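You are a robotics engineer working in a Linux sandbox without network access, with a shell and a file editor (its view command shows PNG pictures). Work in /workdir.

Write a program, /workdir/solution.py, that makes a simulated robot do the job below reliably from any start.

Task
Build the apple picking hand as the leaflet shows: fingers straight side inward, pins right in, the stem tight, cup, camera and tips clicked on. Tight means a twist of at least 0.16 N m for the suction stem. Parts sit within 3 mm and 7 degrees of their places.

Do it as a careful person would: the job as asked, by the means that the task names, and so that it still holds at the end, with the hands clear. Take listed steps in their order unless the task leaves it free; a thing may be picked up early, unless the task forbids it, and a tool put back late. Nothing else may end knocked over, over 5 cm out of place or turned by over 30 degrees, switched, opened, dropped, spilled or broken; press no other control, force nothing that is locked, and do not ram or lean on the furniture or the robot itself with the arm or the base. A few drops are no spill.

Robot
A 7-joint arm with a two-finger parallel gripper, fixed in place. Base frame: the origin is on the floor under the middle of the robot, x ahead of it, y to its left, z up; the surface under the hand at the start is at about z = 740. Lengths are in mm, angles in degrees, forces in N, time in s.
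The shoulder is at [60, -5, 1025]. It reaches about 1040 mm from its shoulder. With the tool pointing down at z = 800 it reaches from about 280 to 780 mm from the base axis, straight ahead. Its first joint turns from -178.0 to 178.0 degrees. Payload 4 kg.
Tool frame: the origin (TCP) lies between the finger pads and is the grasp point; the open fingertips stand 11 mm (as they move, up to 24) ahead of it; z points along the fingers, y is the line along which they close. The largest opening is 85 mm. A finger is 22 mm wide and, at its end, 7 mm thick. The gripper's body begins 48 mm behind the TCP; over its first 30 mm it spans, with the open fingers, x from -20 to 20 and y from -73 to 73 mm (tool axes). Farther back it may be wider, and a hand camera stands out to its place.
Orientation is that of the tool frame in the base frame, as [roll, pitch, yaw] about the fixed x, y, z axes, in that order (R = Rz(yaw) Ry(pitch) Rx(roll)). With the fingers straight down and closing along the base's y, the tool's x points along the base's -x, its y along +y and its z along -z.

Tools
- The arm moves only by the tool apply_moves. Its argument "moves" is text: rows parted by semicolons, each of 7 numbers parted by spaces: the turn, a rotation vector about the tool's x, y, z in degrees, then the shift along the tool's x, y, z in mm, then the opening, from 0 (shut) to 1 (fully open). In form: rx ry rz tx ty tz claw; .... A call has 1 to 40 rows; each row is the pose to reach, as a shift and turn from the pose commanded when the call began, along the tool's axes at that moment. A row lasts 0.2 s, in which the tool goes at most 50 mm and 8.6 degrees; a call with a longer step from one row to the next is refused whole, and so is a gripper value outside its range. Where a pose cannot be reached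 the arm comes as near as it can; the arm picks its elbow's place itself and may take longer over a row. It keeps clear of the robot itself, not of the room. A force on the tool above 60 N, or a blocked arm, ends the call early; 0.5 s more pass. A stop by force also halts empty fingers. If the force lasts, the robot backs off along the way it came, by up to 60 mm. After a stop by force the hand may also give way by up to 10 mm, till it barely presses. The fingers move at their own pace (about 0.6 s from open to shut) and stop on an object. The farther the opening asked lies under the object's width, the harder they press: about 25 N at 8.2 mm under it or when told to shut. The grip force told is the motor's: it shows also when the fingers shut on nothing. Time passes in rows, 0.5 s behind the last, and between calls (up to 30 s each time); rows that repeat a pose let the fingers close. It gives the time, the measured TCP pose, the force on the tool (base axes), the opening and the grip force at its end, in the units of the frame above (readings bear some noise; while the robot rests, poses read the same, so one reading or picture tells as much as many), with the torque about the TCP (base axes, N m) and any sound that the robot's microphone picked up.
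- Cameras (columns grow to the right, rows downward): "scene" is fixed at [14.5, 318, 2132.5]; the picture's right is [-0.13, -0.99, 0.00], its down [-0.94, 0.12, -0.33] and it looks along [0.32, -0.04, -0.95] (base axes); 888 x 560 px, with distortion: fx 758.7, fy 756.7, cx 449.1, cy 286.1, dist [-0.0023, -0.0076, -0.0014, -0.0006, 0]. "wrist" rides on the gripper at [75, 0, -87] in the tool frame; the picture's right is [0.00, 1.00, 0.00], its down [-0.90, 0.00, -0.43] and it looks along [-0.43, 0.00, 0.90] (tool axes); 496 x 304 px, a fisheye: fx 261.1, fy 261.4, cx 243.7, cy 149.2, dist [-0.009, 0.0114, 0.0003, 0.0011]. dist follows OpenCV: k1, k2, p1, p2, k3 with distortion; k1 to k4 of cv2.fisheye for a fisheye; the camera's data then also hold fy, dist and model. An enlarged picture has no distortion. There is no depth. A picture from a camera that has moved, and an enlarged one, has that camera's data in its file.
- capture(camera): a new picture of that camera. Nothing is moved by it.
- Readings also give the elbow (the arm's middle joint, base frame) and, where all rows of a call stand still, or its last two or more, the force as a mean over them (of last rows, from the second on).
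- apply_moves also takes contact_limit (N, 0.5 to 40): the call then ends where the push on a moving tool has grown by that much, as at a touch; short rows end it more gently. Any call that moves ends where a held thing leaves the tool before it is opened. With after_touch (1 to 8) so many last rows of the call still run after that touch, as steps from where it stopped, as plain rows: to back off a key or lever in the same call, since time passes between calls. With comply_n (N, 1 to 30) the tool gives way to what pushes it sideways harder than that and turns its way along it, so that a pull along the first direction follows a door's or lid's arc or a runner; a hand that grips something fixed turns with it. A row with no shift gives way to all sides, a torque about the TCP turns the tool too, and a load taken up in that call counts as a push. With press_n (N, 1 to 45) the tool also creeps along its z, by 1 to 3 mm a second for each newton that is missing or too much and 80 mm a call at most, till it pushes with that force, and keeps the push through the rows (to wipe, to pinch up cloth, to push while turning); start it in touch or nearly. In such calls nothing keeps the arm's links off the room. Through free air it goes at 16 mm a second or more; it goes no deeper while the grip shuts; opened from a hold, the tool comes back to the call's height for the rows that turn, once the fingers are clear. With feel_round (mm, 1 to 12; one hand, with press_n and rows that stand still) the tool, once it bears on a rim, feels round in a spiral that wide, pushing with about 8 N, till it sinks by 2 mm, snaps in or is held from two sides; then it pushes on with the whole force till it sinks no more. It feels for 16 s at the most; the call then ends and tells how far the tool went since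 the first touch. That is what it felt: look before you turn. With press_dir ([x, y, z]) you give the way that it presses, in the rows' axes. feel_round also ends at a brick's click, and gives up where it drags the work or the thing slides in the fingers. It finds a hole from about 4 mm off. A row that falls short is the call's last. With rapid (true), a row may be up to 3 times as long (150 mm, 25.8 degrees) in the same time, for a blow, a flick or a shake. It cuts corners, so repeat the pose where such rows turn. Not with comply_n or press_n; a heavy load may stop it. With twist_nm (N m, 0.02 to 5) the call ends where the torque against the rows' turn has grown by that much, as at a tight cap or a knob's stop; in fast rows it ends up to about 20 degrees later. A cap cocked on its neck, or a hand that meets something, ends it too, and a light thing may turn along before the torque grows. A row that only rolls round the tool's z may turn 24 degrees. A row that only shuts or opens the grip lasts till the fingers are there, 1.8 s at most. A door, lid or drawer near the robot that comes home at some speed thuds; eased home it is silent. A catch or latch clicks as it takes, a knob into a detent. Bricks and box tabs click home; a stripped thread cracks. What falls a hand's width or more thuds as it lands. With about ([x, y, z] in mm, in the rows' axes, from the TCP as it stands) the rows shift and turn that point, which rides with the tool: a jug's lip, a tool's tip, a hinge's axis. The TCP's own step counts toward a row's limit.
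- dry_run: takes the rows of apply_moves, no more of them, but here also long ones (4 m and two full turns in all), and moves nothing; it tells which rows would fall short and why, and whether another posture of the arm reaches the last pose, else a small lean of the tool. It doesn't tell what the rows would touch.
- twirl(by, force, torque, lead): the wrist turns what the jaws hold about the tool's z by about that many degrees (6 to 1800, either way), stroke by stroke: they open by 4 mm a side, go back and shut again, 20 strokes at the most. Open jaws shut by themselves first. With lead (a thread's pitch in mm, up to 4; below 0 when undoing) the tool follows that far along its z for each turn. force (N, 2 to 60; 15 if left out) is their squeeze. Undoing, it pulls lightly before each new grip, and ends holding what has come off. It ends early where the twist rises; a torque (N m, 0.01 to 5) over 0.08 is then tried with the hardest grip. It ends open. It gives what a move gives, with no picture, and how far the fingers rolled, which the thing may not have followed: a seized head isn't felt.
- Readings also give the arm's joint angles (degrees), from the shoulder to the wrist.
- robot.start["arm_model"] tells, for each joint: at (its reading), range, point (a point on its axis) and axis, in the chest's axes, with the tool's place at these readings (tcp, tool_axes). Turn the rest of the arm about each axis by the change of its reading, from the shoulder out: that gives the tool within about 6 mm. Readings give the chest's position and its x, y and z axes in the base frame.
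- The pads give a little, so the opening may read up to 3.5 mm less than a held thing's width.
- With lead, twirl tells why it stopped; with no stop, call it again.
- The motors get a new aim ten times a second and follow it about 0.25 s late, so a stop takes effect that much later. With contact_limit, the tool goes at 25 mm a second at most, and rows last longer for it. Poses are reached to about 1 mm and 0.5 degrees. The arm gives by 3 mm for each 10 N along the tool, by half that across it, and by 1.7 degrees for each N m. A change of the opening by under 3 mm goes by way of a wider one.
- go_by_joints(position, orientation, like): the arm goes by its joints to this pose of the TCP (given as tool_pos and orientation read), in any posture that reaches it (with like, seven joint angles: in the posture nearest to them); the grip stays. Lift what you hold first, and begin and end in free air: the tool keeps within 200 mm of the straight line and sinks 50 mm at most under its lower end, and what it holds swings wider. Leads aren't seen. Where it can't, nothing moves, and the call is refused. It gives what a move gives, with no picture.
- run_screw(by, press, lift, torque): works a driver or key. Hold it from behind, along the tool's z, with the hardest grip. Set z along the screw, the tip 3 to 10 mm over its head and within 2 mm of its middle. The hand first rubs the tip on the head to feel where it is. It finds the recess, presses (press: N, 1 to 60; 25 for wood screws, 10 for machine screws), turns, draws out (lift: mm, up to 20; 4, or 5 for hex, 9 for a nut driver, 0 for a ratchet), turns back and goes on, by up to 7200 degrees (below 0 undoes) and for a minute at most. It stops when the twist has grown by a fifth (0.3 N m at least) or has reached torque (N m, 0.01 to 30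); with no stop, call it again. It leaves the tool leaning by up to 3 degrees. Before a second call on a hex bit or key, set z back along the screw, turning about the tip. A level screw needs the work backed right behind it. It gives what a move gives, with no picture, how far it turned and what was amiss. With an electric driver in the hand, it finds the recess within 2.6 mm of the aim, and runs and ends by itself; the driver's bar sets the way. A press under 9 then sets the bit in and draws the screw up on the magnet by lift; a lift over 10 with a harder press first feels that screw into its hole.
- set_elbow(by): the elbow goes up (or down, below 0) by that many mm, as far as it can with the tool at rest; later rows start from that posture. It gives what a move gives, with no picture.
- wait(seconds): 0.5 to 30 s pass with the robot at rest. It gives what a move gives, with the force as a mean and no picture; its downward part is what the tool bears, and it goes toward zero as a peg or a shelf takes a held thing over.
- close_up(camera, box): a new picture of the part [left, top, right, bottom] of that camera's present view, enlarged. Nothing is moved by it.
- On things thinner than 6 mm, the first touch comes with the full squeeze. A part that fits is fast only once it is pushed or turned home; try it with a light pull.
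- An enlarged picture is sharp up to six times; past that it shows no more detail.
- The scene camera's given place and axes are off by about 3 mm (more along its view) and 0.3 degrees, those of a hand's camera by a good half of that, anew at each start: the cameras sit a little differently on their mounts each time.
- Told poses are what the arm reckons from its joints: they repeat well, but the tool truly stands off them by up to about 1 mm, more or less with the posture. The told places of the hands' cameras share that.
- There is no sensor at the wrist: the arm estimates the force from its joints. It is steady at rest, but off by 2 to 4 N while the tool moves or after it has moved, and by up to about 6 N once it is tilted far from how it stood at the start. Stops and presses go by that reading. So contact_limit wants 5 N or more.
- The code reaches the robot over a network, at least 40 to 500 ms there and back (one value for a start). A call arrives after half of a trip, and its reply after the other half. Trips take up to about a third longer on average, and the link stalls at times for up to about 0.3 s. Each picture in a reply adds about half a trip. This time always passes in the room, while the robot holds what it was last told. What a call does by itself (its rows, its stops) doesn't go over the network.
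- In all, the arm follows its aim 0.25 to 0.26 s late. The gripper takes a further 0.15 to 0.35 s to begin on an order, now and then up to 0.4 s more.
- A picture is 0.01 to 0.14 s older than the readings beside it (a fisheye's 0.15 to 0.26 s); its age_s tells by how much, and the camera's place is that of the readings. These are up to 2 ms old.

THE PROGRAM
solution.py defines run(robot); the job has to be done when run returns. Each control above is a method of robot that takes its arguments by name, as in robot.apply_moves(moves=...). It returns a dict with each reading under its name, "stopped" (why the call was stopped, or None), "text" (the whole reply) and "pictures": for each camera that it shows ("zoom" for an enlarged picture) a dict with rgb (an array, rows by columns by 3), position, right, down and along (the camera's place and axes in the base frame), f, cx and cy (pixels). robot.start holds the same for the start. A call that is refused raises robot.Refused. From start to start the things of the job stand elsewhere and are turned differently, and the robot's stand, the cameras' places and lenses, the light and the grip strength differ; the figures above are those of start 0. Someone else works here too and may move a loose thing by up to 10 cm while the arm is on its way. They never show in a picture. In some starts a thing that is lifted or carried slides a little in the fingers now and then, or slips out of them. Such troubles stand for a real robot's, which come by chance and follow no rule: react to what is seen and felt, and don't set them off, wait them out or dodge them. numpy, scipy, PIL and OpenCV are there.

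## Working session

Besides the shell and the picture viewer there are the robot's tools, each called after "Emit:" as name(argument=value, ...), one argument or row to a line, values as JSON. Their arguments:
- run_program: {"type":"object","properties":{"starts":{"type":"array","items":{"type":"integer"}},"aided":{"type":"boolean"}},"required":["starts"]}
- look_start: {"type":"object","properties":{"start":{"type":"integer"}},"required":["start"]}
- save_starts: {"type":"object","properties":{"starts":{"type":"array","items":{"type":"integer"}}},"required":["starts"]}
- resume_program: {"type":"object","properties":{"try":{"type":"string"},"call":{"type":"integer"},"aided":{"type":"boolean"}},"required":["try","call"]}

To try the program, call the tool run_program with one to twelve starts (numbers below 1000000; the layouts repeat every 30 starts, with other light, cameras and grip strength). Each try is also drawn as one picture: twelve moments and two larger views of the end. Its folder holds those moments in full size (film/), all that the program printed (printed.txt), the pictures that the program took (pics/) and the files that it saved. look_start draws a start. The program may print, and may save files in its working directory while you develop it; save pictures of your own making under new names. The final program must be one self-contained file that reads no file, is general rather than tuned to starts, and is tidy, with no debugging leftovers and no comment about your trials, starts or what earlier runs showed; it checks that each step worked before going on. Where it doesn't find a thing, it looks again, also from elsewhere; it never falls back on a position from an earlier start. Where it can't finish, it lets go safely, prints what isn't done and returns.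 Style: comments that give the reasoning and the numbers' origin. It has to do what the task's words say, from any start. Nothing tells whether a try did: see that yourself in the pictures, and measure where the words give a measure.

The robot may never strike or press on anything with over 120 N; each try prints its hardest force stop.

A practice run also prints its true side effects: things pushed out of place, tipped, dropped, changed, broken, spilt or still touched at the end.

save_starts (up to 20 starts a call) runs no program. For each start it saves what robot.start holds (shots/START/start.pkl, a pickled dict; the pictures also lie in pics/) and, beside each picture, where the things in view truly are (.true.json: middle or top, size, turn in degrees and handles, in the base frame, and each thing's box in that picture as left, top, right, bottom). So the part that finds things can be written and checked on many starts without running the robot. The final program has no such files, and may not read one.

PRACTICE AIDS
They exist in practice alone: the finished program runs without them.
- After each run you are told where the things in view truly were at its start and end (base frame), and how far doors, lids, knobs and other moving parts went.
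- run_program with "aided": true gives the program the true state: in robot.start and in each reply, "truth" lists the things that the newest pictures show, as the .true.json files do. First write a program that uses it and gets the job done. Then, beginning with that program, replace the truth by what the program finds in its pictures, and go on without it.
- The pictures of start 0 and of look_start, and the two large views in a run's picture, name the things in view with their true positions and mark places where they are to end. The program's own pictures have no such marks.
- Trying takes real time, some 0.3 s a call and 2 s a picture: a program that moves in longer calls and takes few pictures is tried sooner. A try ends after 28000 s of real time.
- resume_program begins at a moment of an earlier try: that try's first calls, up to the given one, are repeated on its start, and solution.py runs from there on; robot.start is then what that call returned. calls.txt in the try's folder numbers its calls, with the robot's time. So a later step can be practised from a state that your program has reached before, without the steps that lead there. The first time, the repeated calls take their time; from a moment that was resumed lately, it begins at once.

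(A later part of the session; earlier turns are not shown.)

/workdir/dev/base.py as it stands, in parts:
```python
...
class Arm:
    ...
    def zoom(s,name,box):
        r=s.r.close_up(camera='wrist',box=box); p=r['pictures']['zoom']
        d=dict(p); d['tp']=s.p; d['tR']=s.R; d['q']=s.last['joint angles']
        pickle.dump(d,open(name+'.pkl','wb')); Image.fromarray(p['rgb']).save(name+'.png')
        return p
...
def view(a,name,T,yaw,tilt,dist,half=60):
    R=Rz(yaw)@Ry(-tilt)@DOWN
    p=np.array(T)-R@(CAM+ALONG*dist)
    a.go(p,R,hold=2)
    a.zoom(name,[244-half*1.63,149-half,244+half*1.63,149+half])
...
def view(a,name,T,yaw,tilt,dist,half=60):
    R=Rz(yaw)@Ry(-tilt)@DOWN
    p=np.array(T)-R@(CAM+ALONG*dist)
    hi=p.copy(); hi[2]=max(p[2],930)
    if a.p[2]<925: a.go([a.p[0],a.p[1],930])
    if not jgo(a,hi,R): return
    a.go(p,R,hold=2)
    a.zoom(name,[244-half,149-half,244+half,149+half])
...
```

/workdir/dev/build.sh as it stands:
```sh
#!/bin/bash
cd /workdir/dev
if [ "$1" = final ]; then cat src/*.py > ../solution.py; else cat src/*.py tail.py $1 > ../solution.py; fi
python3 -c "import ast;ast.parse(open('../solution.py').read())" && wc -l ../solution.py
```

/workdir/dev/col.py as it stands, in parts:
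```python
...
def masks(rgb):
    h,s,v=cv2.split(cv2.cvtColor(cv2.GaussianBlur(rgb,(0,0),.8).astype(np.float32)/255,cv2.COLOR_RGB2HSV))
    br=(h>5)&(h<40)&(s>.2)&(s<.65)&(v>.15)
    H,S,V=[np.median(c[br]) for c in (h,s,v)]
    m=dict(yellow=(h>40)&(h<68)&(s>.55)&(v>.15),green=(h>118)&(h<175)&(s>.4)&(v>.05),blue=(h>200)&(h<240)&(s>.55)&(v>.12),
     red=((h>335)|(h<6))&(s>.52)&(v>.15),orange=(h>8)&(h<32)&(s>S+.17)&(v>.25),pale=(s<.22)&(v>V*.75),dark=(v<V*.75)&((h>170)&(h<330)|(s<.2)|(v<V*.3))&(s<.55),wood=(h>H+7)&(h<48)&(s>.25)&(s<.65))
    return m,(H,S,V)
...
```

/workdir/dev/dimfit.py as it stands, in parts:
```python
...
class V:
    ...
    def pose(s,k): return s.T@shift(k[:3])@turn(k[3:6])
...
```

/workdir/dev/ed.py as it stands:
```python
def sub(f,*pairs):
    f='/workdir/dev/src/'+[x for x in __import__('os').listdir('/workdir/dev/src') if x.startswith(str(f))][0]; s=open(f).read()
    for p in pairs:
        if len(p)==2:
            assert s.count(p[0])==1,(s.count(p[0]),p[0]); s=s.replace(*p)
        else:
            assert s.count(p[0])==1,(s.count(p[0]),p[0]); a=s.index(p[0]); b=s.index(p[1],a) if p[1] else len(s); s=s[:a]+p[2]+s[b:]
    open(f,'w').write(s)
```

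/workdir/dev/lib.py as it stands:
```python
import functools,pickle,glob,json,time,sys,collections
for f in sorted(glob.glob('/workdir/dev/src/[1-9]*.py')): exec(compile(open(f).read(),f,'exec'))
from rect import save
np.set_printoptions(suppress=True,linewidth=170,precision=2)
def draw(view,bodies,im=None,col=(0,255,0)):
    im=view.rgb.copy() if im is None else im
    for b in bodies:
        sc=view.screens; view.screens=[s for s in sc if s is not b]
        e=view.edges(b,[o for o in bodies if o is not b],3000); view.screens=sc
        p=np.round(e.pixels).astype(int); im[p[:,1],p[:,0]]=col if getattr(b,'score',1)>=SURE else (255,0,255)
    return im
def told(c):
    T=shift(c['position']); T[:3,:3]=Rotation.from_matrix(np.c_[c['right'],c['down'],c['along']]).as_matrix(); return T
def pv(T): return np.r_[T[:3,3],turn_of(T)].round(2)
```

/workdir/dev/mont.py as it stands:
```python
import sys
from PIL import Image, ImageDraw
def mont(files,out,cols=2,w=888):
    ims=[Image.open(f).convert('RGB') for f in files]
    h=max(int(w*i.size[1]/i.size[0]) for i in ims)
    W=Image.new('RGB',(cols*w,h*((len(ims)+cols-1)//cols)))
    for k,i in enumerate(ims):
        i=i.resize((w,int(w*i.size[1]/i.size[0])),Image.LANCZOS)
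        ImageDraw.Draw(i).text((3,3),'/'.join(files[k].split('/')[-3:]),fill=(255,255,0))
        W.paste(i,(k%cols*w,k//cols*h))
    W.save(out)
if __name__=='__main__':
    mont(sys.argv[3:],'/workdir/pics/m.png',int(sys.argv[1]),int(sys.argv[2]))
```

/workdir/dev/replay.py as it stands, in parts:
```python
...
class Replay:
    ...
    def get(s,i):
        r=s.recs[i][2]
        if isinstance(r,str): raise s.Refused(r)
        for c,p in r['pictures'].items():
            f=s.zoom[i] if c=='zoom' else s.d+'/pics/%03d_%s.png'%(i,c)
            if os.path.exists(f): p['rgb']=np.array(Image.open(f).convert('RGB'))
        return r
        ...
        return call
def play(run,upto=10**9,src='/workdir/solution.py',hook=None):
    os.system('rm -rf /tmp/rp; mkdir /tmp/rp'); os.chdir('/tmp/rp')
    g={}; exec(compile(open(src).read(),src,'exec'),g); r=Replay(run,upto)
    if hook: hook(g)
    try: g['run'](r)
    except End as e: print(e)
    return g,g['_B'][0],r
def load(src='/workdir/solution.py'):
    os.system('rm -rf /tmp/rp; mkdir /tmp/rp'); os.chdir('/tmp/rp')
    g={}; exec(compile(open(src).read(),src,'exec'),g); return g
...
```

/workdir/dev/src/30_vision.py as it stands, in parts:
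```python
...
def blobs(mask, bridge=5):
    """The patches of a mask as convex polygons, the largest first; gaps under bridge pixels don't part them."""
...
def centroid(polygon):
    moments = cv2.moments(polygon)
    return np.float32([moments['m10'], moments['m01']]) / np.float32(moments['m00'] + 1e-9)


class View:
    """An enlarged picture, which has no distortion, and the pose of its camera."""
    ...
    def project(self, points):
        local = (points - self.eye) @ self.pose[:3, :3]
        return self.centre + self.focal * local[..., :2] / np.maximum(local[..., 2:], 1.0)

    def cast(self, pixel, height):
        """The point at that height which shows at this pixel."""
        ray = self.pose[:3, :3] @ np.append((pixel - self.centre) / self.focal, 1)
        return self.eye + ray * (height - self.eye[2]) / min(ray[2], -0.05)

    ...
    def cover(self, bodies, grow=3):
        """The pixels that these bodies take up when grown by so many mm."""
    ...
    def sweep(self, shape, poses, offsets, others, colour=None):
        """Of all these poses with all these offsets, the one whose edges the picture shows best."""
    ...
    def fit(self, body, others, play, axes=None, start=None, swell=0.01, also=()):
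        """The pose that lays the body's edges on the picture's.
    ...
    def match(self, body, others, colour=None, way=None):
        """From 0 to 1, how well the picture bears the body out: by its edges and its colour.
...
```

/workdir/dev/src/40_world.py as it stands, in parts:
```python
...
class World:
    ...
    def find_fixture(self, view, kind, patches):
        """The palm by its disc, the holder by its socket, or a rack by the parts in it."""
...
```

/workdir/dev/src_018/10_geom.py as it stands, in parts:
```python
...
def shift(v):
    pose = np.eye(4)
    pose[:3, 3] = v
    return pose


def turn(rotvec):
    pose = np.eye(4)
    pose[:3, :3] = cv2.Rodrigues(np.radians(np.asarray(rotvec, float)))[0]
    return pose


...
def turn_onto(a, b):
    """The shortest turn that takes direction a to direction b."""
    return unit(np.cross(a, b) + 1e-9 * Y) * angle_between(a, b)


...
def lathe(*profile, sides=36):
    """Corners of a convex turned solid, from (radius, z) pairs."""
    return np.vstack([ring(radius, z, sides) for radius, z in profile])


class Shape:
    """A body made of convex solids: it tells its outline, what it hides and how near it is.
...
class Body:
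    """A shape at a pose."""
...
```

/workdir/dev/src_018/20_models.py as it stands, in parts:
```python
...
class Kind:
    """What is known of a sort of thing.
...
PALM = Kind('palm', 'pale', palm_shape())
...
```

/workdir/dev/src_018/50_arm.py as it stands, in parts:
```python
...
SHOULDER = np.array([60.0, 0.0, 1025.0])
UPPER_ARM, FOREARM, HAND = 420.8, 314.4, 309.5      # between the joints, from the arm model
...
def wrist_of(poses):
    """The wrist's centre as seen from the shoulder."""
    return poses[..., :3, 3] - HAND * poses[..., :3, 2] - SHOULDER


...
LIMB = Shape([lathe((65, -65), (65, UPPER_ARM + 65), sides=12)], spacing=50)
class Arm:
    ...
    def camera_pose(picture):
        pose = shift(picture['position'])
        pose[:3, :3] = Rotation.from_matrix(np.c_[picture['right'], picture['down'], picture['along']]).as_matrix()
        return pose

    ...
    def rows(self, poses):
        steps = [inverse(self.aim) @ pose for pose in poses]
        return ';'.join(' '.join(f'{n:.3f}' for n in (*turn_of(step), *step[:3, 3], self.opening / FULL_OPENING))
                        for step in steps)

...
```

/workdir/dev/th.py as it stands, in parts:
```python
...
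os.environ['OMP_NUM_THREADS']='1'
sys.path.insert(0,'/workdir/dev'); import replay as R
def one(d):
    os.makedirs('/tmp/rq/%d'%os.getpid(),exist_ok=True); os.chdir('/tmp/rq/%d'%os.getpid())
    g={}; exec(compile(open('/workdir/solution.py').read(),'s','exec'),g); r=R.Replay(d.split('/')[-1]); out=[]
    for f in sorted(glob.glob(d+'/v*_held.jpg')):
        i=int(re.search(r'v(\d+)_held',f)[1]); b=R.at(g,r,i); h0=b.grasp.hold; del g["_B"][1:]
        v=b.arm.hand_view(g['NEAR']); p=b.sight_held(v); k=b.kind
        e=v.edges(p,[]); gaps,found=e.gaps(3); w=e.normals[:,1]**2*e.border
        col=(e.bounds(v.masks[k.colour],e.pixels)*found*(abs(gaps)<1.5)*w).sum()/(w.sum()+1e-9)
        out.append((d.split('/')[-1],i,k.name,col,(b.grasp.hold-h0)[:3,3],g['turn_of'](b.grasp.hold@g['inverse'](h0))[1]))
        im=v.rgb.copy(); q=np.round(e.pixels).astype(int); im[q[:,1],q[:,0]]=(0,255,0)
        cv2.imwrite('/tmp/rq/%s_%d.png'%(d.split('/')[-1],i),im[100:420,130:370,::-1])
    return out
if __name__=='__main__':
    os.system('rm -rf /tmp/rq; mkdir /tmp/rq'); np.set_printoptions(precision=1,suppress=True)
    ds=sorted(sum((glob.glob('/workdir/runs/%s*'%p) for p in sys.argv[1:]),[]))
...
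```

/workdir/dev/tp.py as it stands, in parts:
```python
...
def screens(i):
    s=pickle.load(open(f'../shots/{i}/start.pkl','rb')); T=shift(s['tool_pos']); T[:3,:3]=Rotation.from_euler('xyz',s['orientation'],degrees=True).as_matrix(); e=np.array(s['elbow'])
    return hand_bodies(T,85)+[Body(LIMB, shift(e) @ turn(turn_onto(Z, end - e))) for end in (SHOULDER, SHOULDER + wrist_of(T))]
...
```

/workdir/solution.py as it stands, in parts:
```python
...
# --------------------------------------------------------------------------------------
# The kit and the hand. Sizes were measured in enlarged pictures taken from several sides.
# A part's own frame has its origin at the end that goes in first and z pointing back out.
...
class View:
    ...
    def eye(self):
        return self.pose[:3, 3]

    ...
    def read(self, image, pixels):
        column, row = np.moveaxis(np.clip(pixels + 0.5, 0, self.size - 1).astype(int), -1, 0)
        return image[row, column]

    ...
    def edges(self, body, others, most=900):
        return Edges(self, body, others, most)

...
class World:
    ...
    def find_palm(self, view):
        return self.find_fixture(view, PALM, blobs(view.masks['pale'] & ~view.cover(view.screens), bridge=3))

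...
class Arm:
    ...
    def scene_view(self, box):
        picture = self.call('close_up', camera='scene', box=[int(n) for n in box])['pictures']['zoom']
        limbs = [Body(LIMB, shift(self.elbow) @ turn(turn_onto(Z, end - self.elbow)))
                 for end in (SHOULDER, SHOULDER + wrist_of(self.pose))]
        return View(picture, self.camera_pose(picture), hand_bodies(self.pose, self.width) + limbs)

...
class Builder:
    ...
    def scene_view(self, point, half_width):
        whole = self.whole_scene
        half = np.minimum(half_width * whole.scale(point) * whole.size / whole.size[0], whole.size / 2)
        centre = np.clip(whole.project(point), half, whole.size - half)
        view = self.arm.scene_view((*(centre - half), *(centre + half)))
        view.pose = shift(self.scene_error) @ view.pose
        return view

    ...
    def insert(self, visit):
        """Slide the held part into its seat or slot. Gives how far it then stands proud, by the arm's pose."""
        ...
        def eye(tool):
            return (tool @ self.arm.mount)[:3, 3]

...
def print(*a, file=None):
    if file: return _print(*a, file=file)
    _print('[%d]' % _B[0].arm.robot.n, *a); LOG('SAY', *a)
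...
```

```bash
cd /workdir/dev; cat > tf.py <<'E'
"""offline check of find_palm on saved starts and on the first zoom of recorded runs"""
import sys,glob,os,pickle,time,numpy as np,cv2,multiprocessing as mp
sys.path.insert(0,'/workdir/dev'); import replay as R
def one(d):
    cv2.setNumThreads(1)
    os.makedirs('/tmp/rq/%d'%os.getpid(),exist_ok=True); os.chdir('/tmp/rq/%d'%os.getpid())
    g={}; exec(compile(open('/workdir/solution.py').read(),'s','exec'),g)
    class Rb: start=pickle.load(open(d+'/start.pkl','rb'))
    arm=g['Arm'](Rb); pic=Rb.start['pictures']['scene']; arm.call=lambda *a,**k:{'pictures':{'zoom':pic}}
    v=arm.scene_view((0,0,1,1)); w=g['World'](); t=time.time(); p=w.find_palm(v); n=int(d.split('/')[-1])
    im=v.rgb.copy()
    if p: q=np.round(v.edges(p,[],2000).pixels).astype(int); im[q[:,1],q[:,0]]=(0,255,0)
    cv2.imwrite('/tmp/rq/%d.png'%n,im[...,::-1])
    return n,p and (p.pose[:2,3].round().astype(int).tolist(),round(g['heading'](p.pose[:3,0])),round(float(p.score),2)),v.eye.round().astype(int).tolist(),round(time.time()-t)
if __name__=='__main__':
    os.system('rm -rf /tmp/rq; mkdir /tmp/rq')
    ds=['/workdir/shots/'+a for a in sys.argv[1:]] or glob.glob('/workdir/shots/*')
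    res=mp.Pool(2,maxtasksperchild=8).map(one,ds,chunksize=1)
    for l in sorted({r[0]%30 for r in res}):
        a=sorted(r for r in res if r[0]%30==l); print(l,a[0][2],' | '.join('%d %s'%(r[0],r[1]) for r in a).replace(',','').replace('(','').replace(')',''))
    print('max s',max(r[3] for r in res))
E
OMP_NUM_THREADS=1 python3 tf.py; python3 mont.py 3 560 /tmp/rq/{16,46,76,15,17,18}.png
```

```text
0 [14, 318, 2132] 0 [546 306] 1 0.77 | 120 [544 301] 0 0.74 | 150 [556 313] 1 0.74 | 180 None
1 [395, 450, 1701] 1 [650 208] 0 0.67 | 121 None | 151 [661 212] 0 0.71 | 181 [644 215] 0 0.75
2 [200, 273, 1725] 2 [602 208] 0 0.77 | 122 [599 204] 0 0.65 | 152 None | 182 [603 201] 0 0.82
3 [195, 295, 1781] 3 [554 210] -1 0.76 | 123 [550 211] 0 0.75 | 153 [555 211] 0 0.71 | 183 [547 206] 0 0.72
4 [357, 26, 1796] 4 [649 209] 0 0.73 | 124 [646 210] 0 0.71 | 154 [650 206] 0 0.67 | 184 [650 212] 0 0.73
5 [261, 71, 1725] 5 [550 109] 1 0.76 | 125 [556 107] 1 0.71 | 155 [555 114] 1 0.7 | 185 [549 108] 0 0.79
6 [202, 321, 1737] 6 [555 160] 1 0.72 | 126 [549 156] -1 0.72 | 156 [552 158] -1 0.77 | 186 [545 163] 0 0.75
7 [187, -688, 1720] 7 [646 57] 0 0.71 | 127 [652 57] 0 0.75 | 157 [649 69] 1 0.74 | 187 [652 62] 0 0.71
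8 [287, -243, 1775] 8 [643 -274] -45 0.7 | 128 [647 -269] -45 0.76 | 158 [642 -283] -45 0.74 | 188 [640 -280] -45 0.76
9 [386, 143, 1747] 9 [651 213] 0 0.77 | 129 [649 211] 0 0.7 | 159 [649 205] 0 0.69 | 189 [652 209] 0 0.75
10 [408, 144, 1677] 10 [593 -91] 0 0.67 | 130 [598 -85] 1 0.7 | 160 [605 -93] 1 0.68
11 [236, 426, 1722] 11 [602 207] 0 0.67 | 131 [595 213] 0 0.72 | 161 [599 210] 0 0.71
12 [382, 329, 1739] 12 [650 106] 0 0.65 | 132 [647 115] 0 0.7 | 162 [652 109] 0 0.76
13 [247, 606, 1626] 13 [648 160] 0 0.79 | 133 [650 157] 0 0.73 | 163 [650 159] 0 0.75
14 [244, 110, 1751] 14 [595 112] 0 0.75 | 134 [597 102] 0 0.67 | 164 [603 114] -1 0.79
15 [181, 343, 1774] 15 [549 206] 0 0.71 | 45 [545 209] -1 0.65 | 75 [546 211] 0 0.77 | 105 [547 212] 0 0.79
16 [176, -677, 1433] 16 [438 1171] 45 0.63 | 46 [605 11] 1 0.74 | 76 [599 11] 1 0.67 | 106 [608 9] 1 0.72 | 136 [597 -4] 0 0.65 | 166 [599 14] 0 0.68
17 [322, 646, 1595] 17 [600 163] 1 0.78 | 47 [591 160] 0 0.71 | 77 [595 163] 0 0.71 | 107 [607 167] 0 0.74
18 [284, 271, 1743] 18 [553 110] 0 0.75 | 48 [553 106] 0 0.7 | 78 [546 113] 0 0.68
19 [332, 195, 1806] 19 [601 162] 1 0.76 | 49 [597 158] 0 0.76 | 79 [603 161] 0 0.79
max s 1
```

View /workdir/pics/m.png

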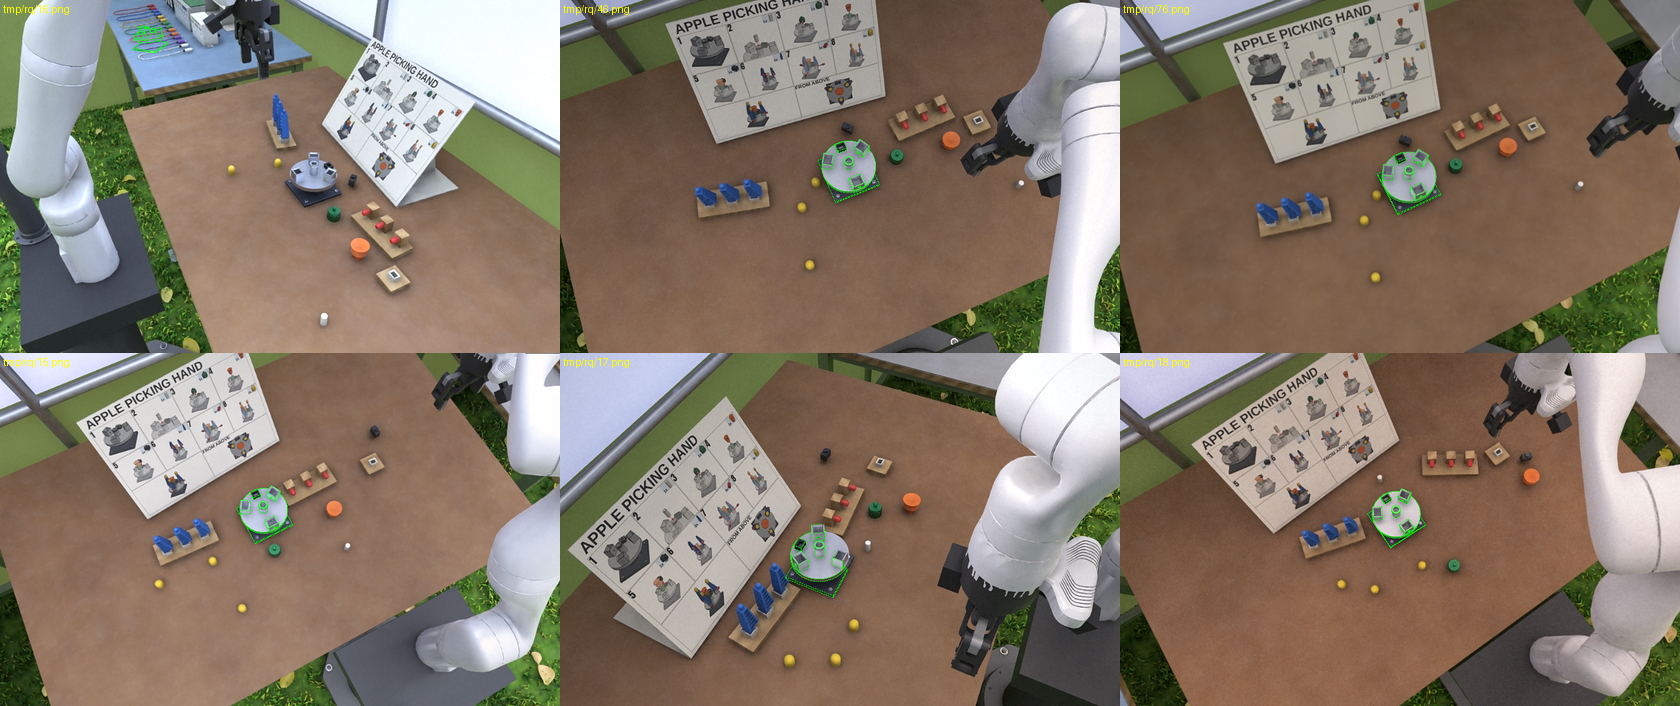

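```bash
cd /workdir/dev; cat > t14.py <<'E'
from replay import *
import cv2
g=load(); rows=[]
for n,P in ((16,(600,10)),(180,(550,310)),(121,(650,210)),(152,(600,210))):
    class Rb: start=pickle.load(open('/workdir/shots/%d/start.pkl'%n,'rb'))
    arm=g['Arm'](Rb); pic=Rb.start['pictures']['scene']; arm.call=lambda *a,**k:{'pictures':{'zoom':pic}}
    v=arm.scene_view((0,0,1,1)); body=g['Body'](g['PALM'].shape,g['shift']((*P,792)))
    body.pose=v.fit(body,[],(5,5,.3,.05,.05,4),start=v.sweep(body.shape,[body.pose],g['grid'](14,1),[]))
    c=v.project(body.middle).astype(int); hsv=cv2.cvtColor(v.smooth/255,cv2.COLOR_RGB2HSV)
    q=v.project(g['place'](body.pose,g['ring'](25,0,8))); print(n,v.eye,'match',v.match(body,[]),v.edges(body,[]).share_seen,np.median(v.read(hsv,q),axis=0))
    m=v.rgb.copy(); m[v.masks['pale']]=(255,0,255); m[v.cover(v.screens)]//=2
    cr=lambda im: cv2.resize(cv2.copyMakeBorder(im,100,100,100,100,0)[c[1]:c[1]+200,c[0]:c[0]+200],None,fx=2,fy=2)
    rows.append(np.vstack([cr(v.rgb),cr(m)]))
    if n==16:
        for z in (0,400,700,740): print('pole',z,v.cast(np.array([52,368]),z))
        print('stand',v.cast(np.array([203,308]),740),v.cast(np.array([258,485]),740),v.cast(np.array([38,558]),740))
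cv2.imwrite('/workdir/pics/m.png',np.hstack(rows)[...,::-1])
E
python3 t14.py
```

```text
16 [ 176.3 -677.2 1433.4] match 0.8088803088803089 1.0 [221.97   0.22   0.82]
pole 0 [-303.97 1056.82    0.  ]
pole 400 [-169.95  572.93  400.  ]
pole 700 [-69.43 210.01 700.  ]
pole 740 [-56.03 161.62 740.  ]
stand [166.5  198.35 740.  ] [ 167.12 -168.78  740.  ] [ -76.08 -151.37  740.  ]
180 [ 214.3  215.2 1785.5] match 0.6804123711340206 1.0 [220.5    0.24   0.88]
121 [ 391.6  337.5 1727.4] match 0.0 0.0 [216.67   0.14   0.94]
152 [ 154.   464.5 2043.6] match 0.7452229299363057 0.20923913043478262 [245.37   0.06   0.33]
```

View /workdir/pics/m.png

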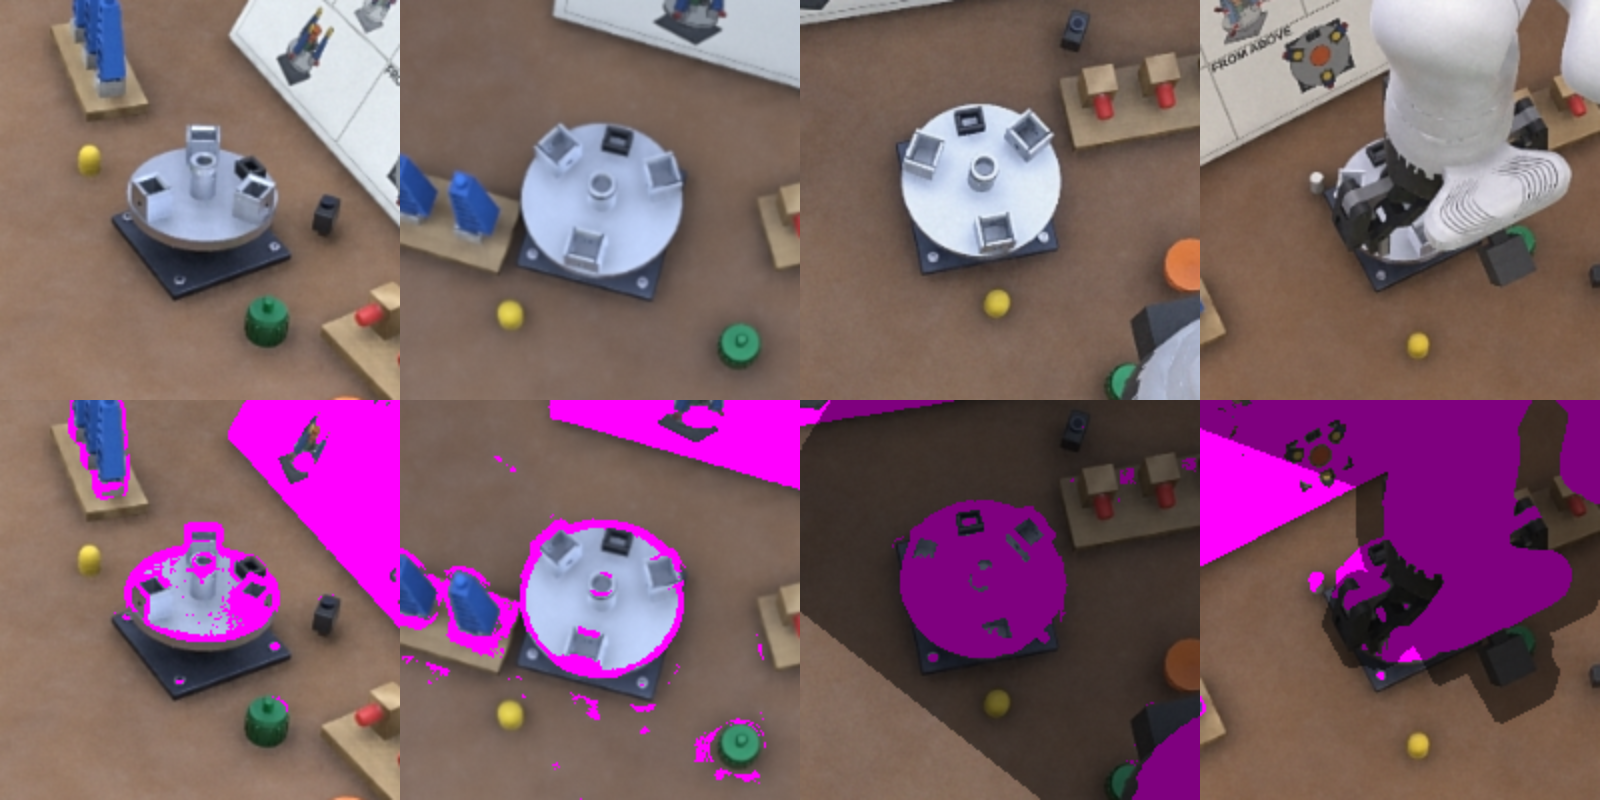

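```bash
cd /workdir/dev; head -c 500 /workdir/shots/16/pics/000_scene.true.json; echo; cat > tc.py <<'E'
from replay import *
import cv2,json,collections
g=load(); S=collections.defaultdict(list); T=[]
C={'picker finger':'blue','locking pin':'red','air filter':'pale','finger tip':'yellow','suction stem':'green','suction cup':'orange','camera module':'dark'}
for d in glob.glob('/workdir/shots/*'):
    n=int(d.split('/')[-1])
    for cam in ('scene','wrist'):
        rgb=np.array(Image.open(d+'/pics/000_%s.png'%cam).convert('RGB')); m=g['colour_masks'](rgb)
        s=cv2.GaussianBlur(rgb,(0,0),.8).astype(np.float32)/255; hsv=cv2.cvtColor(s,cv2.COLOR_RGB2HSV); h,sa,va=cv2.split(hsv)
        br=((h>350)|(h<40))&(sa>.15)&(sa<.6)&(va>.15); med=np.median(s[br],axis=0)
        T.append((n,cam=='wrist',med[0]/med[1],med[2]/med[1],np.median(h[br]),np.median(sa[br]),np.median(va[br]),br.mean(),*[m[k][br].mean() for k in('pale','orange','red','dark')]))
        tr=json.load(open(d+'/pics/000_%s.true.json'%cam)); tr=tr if isinstance(tr,list) else tr['things']
        for t in tr:
            k=C.get(t.get('name') or t.get('what'))
            if not k or not t.get('box'): continue
            l,tp,r,b=map(int,t['box'])
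            if l<3 or tp<3 or r>rgb.shape[1]-4 or b>rgb.shape[0]-4: continue
            mm=m[k][tp:b+1,l:r+1]; S[cam,k].append((round(float(mm.mean()),2),n,*(np.median(hsv[tp:b+1,l:r+1][mm],axis=0) if mm.sum()>5 else [np.nan]*3)))
T=np.array(T); np.set_printoptions(precision=2,suppress=True,linewidth=170)
for w in (0,1):
    print('table R/G B/G hue sat val share pale orange red dark'); print(np.percentile(T[T[:,1]==w][:,2:],[0,5,50,95,100],axis=0)); a=T[T[:,1]==w]; print('low sat',a[np.argsort(a[:,5])[:4],0],'high',a[np.argsort(-a[:,5])[:4],0])
for k,a in sorted(S.items()):
    A=np.array(a); A[:,2]=np.where(A[:,2]>330,A[:,2]-360,A[:,2]); print(k,len(a),'cover',np.percentile(A[:,0],[5,50]),[x[:2] for x in sorted(a)[:3]],'h',np.nanpercentile(A[:,2],[1,99]).round(),'s',np.nanpercentile(A[:,3],[1,99]))
E
python3 tc.py
```

```text
{"time_s": 0.0, "things": [{"name": "picker finger", "centre": [647.0, 319.0, 805.0], "size": [27.0, 22.0, 106.0], "yaw": -103.0, "tilt": 0, "foot_top_z": [752.0, 858.0], "box": [433, 148, 443, 193]}, {"name": "locking pin", "centre": [662.0, -152.0, 774.0], "size": [13.0, 13.0, 43.0], "yaw": -88.0, "tilt": 94, "foot_top_z": [766.0, 781.0], "box": [573, 330, 587, 343]}, {"name": "picker finger", "centre": [636.0, 270.0, 805.0], "size": [27.0, 22.0, 106.0], "yaw": -103.0, "tilt": 0, "foot_top_z":
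table R/G B/G hue sat val share pale orange red dark
[[ 1.21  0.75 20.    0.27  0.39  0.35  0.    0.    0.    0.  ]
 [ 1.23  0.76 21.51  0.31  0.43  0.4   0.    0.    0.    0.  ]
 [ 1.29  0.81 23.75  0.37  0.51  0.54  0.    0.    0.    0.  ]
 [ 1.35  0.86 26.03  0.43  0.61  0.73  0.01  0.    0.    0.  ]
 [ 1.48  0.89 27.62  0.5   0.7   0.78  0.09  0.    0.    0.01]]
low sat [180.  19.  16.  12.] high [131. 134.  18.  11.]
table R/G B/G hue sat val share pale orange red dark
[[ 1.16  0.72 20.    0.26  0.38  0.39  0.    0.    0.    0.  ]
 [ 1.22  0.77 21.49  0.3   0.47  0.45  0.    0.    0.    0.  ]
 [ 1.29  0.81 24.    0.37  0.58  0.66  0.    0.    0.    0.  ]
 [ 1.34  0.86 27.36  0.42  0.7   0.73  0.01  0.    0.    0.03]
 [ 1.38  0.86 29.59  0.44  0.76  0.75  0.05  0.01  0.    0.04]]
low sat [ 78. 129.  16. 150.] high [185.  18. 124. 134.]
('scene', 'blue') 224 cover [0.37 0.49] [(0.13, 150), (0.32, 11), (0.33, 11)] h [218. 222.] s [0.6  0.73]
('scene', 'dark') 74 cover [0.33 0.5 ] [(0.24, 131), (0.28, 134), (0.32, 48)] h [ 24. 272.] s [0.07 0.16]
('scene', 'green') 73 cover [0.36 0.49] [(0.12, 47), (0.16, 152), (0.3, 121)] h [137. 154.] s [0.46 0.58]
('scene', 'orange') 69 cover [0.72 0.79] [(0.4, 11), (0.42, 189), (0.65, 47)] h [18. 24.] s [0.6  0.74]
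('scene', 'pale') 74 cover [0.52 0.74] [(0.21, 131), (0.4, 134), (0.48, 11)] h [ 15. 248.] s [0.03 0.16]
('scene', 'red') 218 cover [0.13 0.33] [(0.07, 134), (0.07, 134), (0.08, 134)] h [-4.  6.] s [0.57 0.7 ]
('scene', 'yellow') 222 cover [0.5  0.65] [(0.0, 131), (0.0, 131), (0.13, 150)] h [43. 51.] s [0.58 0.71]
('wrist', 'blue') 165 cover [0.27 0.41] [(0.13, 132), (0.18, 132), (0.2, 128)] h [216. 221.] s [0.62 0.74]
('wrist', 'dark') 68 cover [0.28 0.41] [(0.18, 49), (0.22, 181), (0.26, 9)] h [ 19. 280.] s [0.08 0.19]
('wrist', 'green') 70 cover [0.26 0.4 ] [(0.19, 151), (0.23, 6), (0.24, 17)] h [139. 156.] s [0.5  0.59]
('wrist', 'orange') 63 cover [0.42 0.69] [(0.34, 154), (0.38, 5), (0.41, 49)] h [18. 25.] s [0.58 0.71]
('wrist', 'pale') 61 cover [0.38 0.55] [(0.33, 180), (0.38, 18), (0.38, 126)] h [ 15. 262.] s [0.03 0.15]
('wrist', 'red') 183 cover [0.17 0.37] [(0.08, 185), (0.08, 185), (0.11, 185)] h [1. 5.] s [0.56 0.67]
('wrist', 'yellow') 196 cover [0.29 0.46] [(0.23, 183), (0.24, 121), (0.24, 153)] h [43. 54.] s [0.58 0.7 ]
```

```bash
cd /workdir/dev; cat > t15.py <<'E'
from replay import *
import cv2
np.set_printoptions(precision=2,suppress=True,linewidth=170)
def ratio(f):
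    s=cv2.GaussianBlur(np.array(Image.open(f).convert('RGB')),(0,0),.8).astype(np.float32)/255; h,sa,va=cv2.split(cv2.cvtColor(s,cv2.COLOR_RGB2HSV))
    br=((h>350)|(h<40))&(sa>.15)&(sa<.6)&(va>.15); m=np.median(s[br],axis=0); return m[0]/m[1],m[2]/m[1],br.mean()
for run in ('015_start11','015_start14','019_start18','019_start19','018_start71','019_start74','019_start90'):
    r=Replay(run); print(run,np.array(ratio(r.d+'/pics/000_wrist.png')),end=' ')
    for box in (104,144):
        a=np.array([ratio(f) for i,f in r.zoom.items() if r.recs[i][1]['camera']=='wrist' and r.recs[i][1]['box'][0]==box][:50]); print(np.percentile(a,[0,50,100],axis=0).T.ravel()[:7],end=' ')
    print()
E
python3 t15.py
```

```text
015_start11 [1.33 0.79 0.72] [1.31 1.33 1.35 0.78 0.79 0.81 0.4 ] [1.31 1.33 1.34 0.79 0.8  0.81 0.33] 
015_start14 [1.28 0.83 0.71] [1.28 1.29 1.31 0.82 0.83 0.84 0.6 ] [1.29 1.29 1.31 0.82 0.83 0.84 0.38] 
019_start18 [1.38 0.78 0.67] [1.35 1.37 1.4  0.76 0.78 0.79 0.49] [1.35 1.37 1.38 0.77 0.78 0.8  0.38] 
019_start19 [1.24 0.84 0.68] [1.22 1.24 1.25 0.84 0.85 0.87 0.46] [1.23 1.24 1.25 0.84 0.86 0.87 0.38] 
018_start71 [1.31 0.77 0.43] [1.31 1.33 1.35 0.76 0.78 0.79 0.29] [1.31 1.32 1.34 0.77 0.78 0.79 0.31] 
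019_start74 [1.27 0.79 0.52] [1.26 1.28 1.29 0.78 0.8  0.82 0.5 ] [1.27 1.28 1.29 0.79 0.8  0.8  0.39] 
019_start90 [1.31 0.77 0.71] [1.32 1.33 1.34 0.77 0.78 0.8  0.54] [1.32 1.33 1.34 0.77 0.79 0.79 0.36] 
```

```bash
cd /workdir/dev; cat > e7.py <<'E'
from ed import sub
sub(30,
("""SURE = 0.6              # a match this good is the thing
""","""SURE = 0.6              # a match this good is the thing
TABLE_COLOUR = np.float32([0.55, 0.426, 0.345])     # its red, green and blue in neutral light
"""),
("""    brown = (hue > 5)""","""def blobs""","""    table = ((hue < 40) | (hue > 350)) & (sat > 0.15) & (sat < 0.6) & (val > 0.15)
    if table.mean() > 0.05:
        smooth *= TABLE_COLOUR / np.median(smooth[table], axis=0)
    hue, sat, val = cv2.split(cv2.cvtColor(smooth, cv2.COLOR_RGB2HSV))
    bluish, light = (hue > 170) & (hue < 330), val > 0.75 * TABLE_COLOUR[0]
    pale = (sat < 0.22) & light
    grey = (sat < 0.22) | (bluish & (sat < 0.35))       # bare metal mirrors the sky
    # The filter is about 8 % warmer than the palm around it; in the hand's shadow both are bluer.
    warmth = (smooth[..., 0] + 0.02) / (smooth[..., 2] + 0.02)
    around = cv2.blur(warmth * pale, (120, 120)) / (cv2.blur(np.float32(pale), (120, 120)) + 1e-6)
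    cream = (sat < 0.25) & (val > 0.22) & (warmth > 1.045 * np.median(np.append(warmth[pale], 1)))
    return {'yellow': (hue > 38) & (hue < 68) & (sat > 0.53) & (val > 0.1),
            'green': (hue > 118) & (hue < 175) & (sat > 0.4) & (val > 0.05),
            'blue': (hue > 200) & (hue < 240) & (sat > 0.5) & (val > 0.12),
            'red': ((hue > 335) | (hue < 8)) & (sat > 0.52) & (val > 0.12),
            'orange': (hue > 9) & (hue < 32) & (sat > 0.54) & (val > 0.2),
            'brown': ((hue < 50) | (hue > 330)) & (sat > 0.1),
            'grey': grey,
            'silver': grey & light,
            'pale': pale,
            'cream': cream | (pale & (warmth > 1.04 * around)),
            'dark': ~light & (bluish | (sat < 0.2) | (val < 0.165)) & (sat < 0.55)}


"""))
sub(20,("PALM = Kind('palm', 'pale',","PALM = Kind('palm', 'silver',"))
sub(40,
("""        return self.find_fixture(view, PALM, blobs(view.masks['pale'] & ~view.cover(view.screens), bridge=3))
""","""        patches = blobs(view.masks[PALM.colour] & ~view.cover(view.screens), bridge=3)
        return self.find_fixture(view, PALM, [blob for blob in patches if self.at_hand(view, blob)])

    def at_hand(self, view, blob):
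        \"\"\"Whether a blob lies ahead of the robot and within its reach, unlike things on other tables.\"\"\"
        arm = view.cast(centroid(blob), self.table) - SHOULDER
        return arm[0] > 0 and 200 < np.hypot(*arm[:2]) < 980
"""),
("""            \"\"\"Within the arm's reach and with table all round, unlike a leaf on the floor.\"\"\"
""","""            \"\"\"With table all round, unlike a leaf on the floor.\"\"\"
"""),
("""            distance = np.linalg.norm((view.cast(middle""","""        return list(filter(on_table""","""            return self.at_hand(view, blob) and view.read(ground, around).mean() > 0.7

"""))
sub(50,
("""LIMB = Shape([lathe((65, -65), (65, UPPER_ARM + 65), sides=12)], spacing=50)
""","""LIMBS = [Shape([lathe((60, -60), (60, length + 50), sides=12)], spacing=50) for length in (UPPER_ARM, FOREARM)]
"""),
("""        limbs = [Body(LIMB,""","""        return View(picture, self.camera_pose(picture)""","""        limbs = [Body(limb, shift(self.elbow) @ turn(turn_onto(Z, end - self.elbow)))
                 for limb, end in zip(LIMBS, (SHOULDER, SHOULDER + wrist_of(self.pose)))]
"""))
E
python3 e7.py; ./build.sh; python3 tc.py | grep "^('"; OMP_NUM_THREADS=1 python3 tf.py | grep -E "None|^0 |^16 |^1 "; cat ts.py | head -40
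```

```text
2173 ../solution.py
('scene', 'blue') 224 cover [0.37 0.5 ] [(0.13, 150), (0.35, 11), (0.35, 11)] h [218. 222.] s [0.59 0.73]
('scene', 'dark') 74 cover [0.37 0.49] [(0.29, 48), (0.34, 128), (0.36, 134)] h [ 15. 256.] s [0.07 0.17]
('scene', 'green') 73 cover [0.37 0.49] [(0.11, 47), (0.17, 152), (0.28, 121)] h [137. 154.] s [0.46 0.59]
('scene', 'orange') 69 cover [0.71 0.8 ] [(0.42, 189), (0.43, 11), (0.64, 47)] h [18. 24.] s [0.6  0.74]
('scene', 'pale') 74 cover [0.57 0.74] [(0.52, 166), (0.56, 11), (0.56, 46)] h [ 15. 260.] s [0.02 0.22]
('scene', 'red') 218 cover [0.15 0.39] [(0.12, 134), (0.13, 134), (0.13, 134)] h [-4.  6.] s [0.57 0.7 ]
('scene', 'yellow') 222 cover [0.66 0.74] [(0.25, 150), (0.26, 185), (0.52, 5)] h [40. 51.] s [0.57 0.71]
('wrist', 'blue') 165 cover [0.26 0.4 ] [(0.13, 132), (0.18, 132), (0.21, 128)] h [216. 221.] s [0.62 0.74]
('wrist', 'dark') 68 cover [0.23 0.42] [(0.17, 49), (0.21, 129), (0.22, 181)] h [ 20. 281.] s [0.09 0.19]
('wrist', 'green') 70 cover [0.27 0.4 ] [(0.19, 151), (0.25, 15), (0.26, 6)] h [139. 156.] s [0.5  0.59]
('wrist', 'orange') 63 cover [0.44 0.7 ] [(0.35, 154), (0.39, 49), (0.43, 5)] h [18. 25.] s [0.58 0.71]
('wrist', 'pale') 61 cover [0.4  0.56] [(0.32, 163), (0.39, 151), (0.4, 15)] h [ 15. 281.] s [0.02 0.17]
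('wrist', 'red') 183 cover [0.27 0.45] [(0.19, 181), (0.2, 157), (0.24, 107)] h [2. 7.] s [0.55 0.67]
('wrist', 'yellow') 196 cover [0.38 0.57] [(0.27, 183), (0.28, 153), (0.32, 79)] h [42. 53.] s [0.55 0.69]
0 [14, 318, 2132] 0 [546 306] 0 0.77 | 120 [544 301] 1 0.74 | 150 [556 313] 1 0.74 | 180 [547 314] 1 0.68
1 [395, 450, 1701] 1 [650 208] 0 0.67 | 121 [655 209] -1 0.75 | 151 [661 212] 0 0.71 | 181 [644 215] 0 0.75
2 [200, 273, 1725] 2 [602 208] 0 0.77 | 122 [599 204] 0 0.66 | 152 None | 182 [603 201] 0 0.81
16 [176, -677, 1433] 16 [603 5] 0 0.81 | 46 [605 11] 1 0.74 | 76 [599 11] 1 0.67 | 106 [608 9] 1 0.74 | 136 [597 -4] 0 0.66 | 166 [599 14] 0 0.68
from lib import *
def scene(i,centre=None,half=None):
    s=pickle.load(open(f'../shots/{i}/start.pkl','rb')); c=dict(s['pictures']['scene'])
    K=np.array([[c['f'],0,c['cx']],[0,c['fy'],c['cy']],[0,0,1]]); K2=K.copy(); K2[1,1]=c['f']
    if centre is not None:
        z=444/half; K2[:2]*=z; K2[:2,2]-=centre*z-[444,280]
    c['rgb']=cv2.undistort(c['rgb'],K,np.array(c['dist']),None,K2); c['f'],c['cx'],c['cy']=K2[0,0],K2[0,2],K2[1,2]
    return View(c,told(c),[])
NAMES={'picker finger':FINGER,'locking pin':PIN,'air filter':FILTER,'finger tip':TIP,'suction stem':STEM,'suction cup':CUP,'camera module':CAMERA,'camera holder':HOLDER,'pin holder':PIN_RACK}
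if __name__=='__main__':
  out=[]
  for i in eval(sys.argv[1]):
    t=time.time(); w=World(); v=scene(i); p=w.find_palm(v)
    if p is None: print(i,'no palm'); continue
    w.things.append(p); t1=time.time(); w.things.append(w.find_leaflet(v)); t2=time.time()
    v=scene(i,v.project(p.middle),v.scale(p.middle)*480); w.update(v)
    tr=[x for x in json.load(open(f'../shots/{i}/pics/000_scene.true.json'))['things'] if x['name'] in NAMES]; s=''; used=[]
    for x in tr:
        c=[(np.linalg.norm(t.middle-x['centre']),k) for k,t in enumerate(w.things) if t.kind is NAMES[x['name']]]
        if c and min(c)[0]<20: t_=w.things[min(c)[1]]; used.append(t_); s+=f" {t_.kind.name[-3:]}:{t_.score:.2f}"+('' if abs(angle_between(t_.pose[:3,2],Z)-x['tilt'])<15 else '(TILT)')
        else: s+=' MISS '+x['name']
    print(i,'t %.0f %.0f %.0f'%(t1-t,t2-t1,time.time()-t2),s,'|',[(t.kind.name,round(float(t.score),2)) for t in w.things if t not in used])
    pickle.dump([(t.kind.name,t.pose,t.height,t.host and t.host.kind.name,t.score) for t in w.things],open(f'/tmp/w{i}.pkl','wb'))
    out.append(draw(v,w.things)[40:500])
  save(out[:6],2)
```

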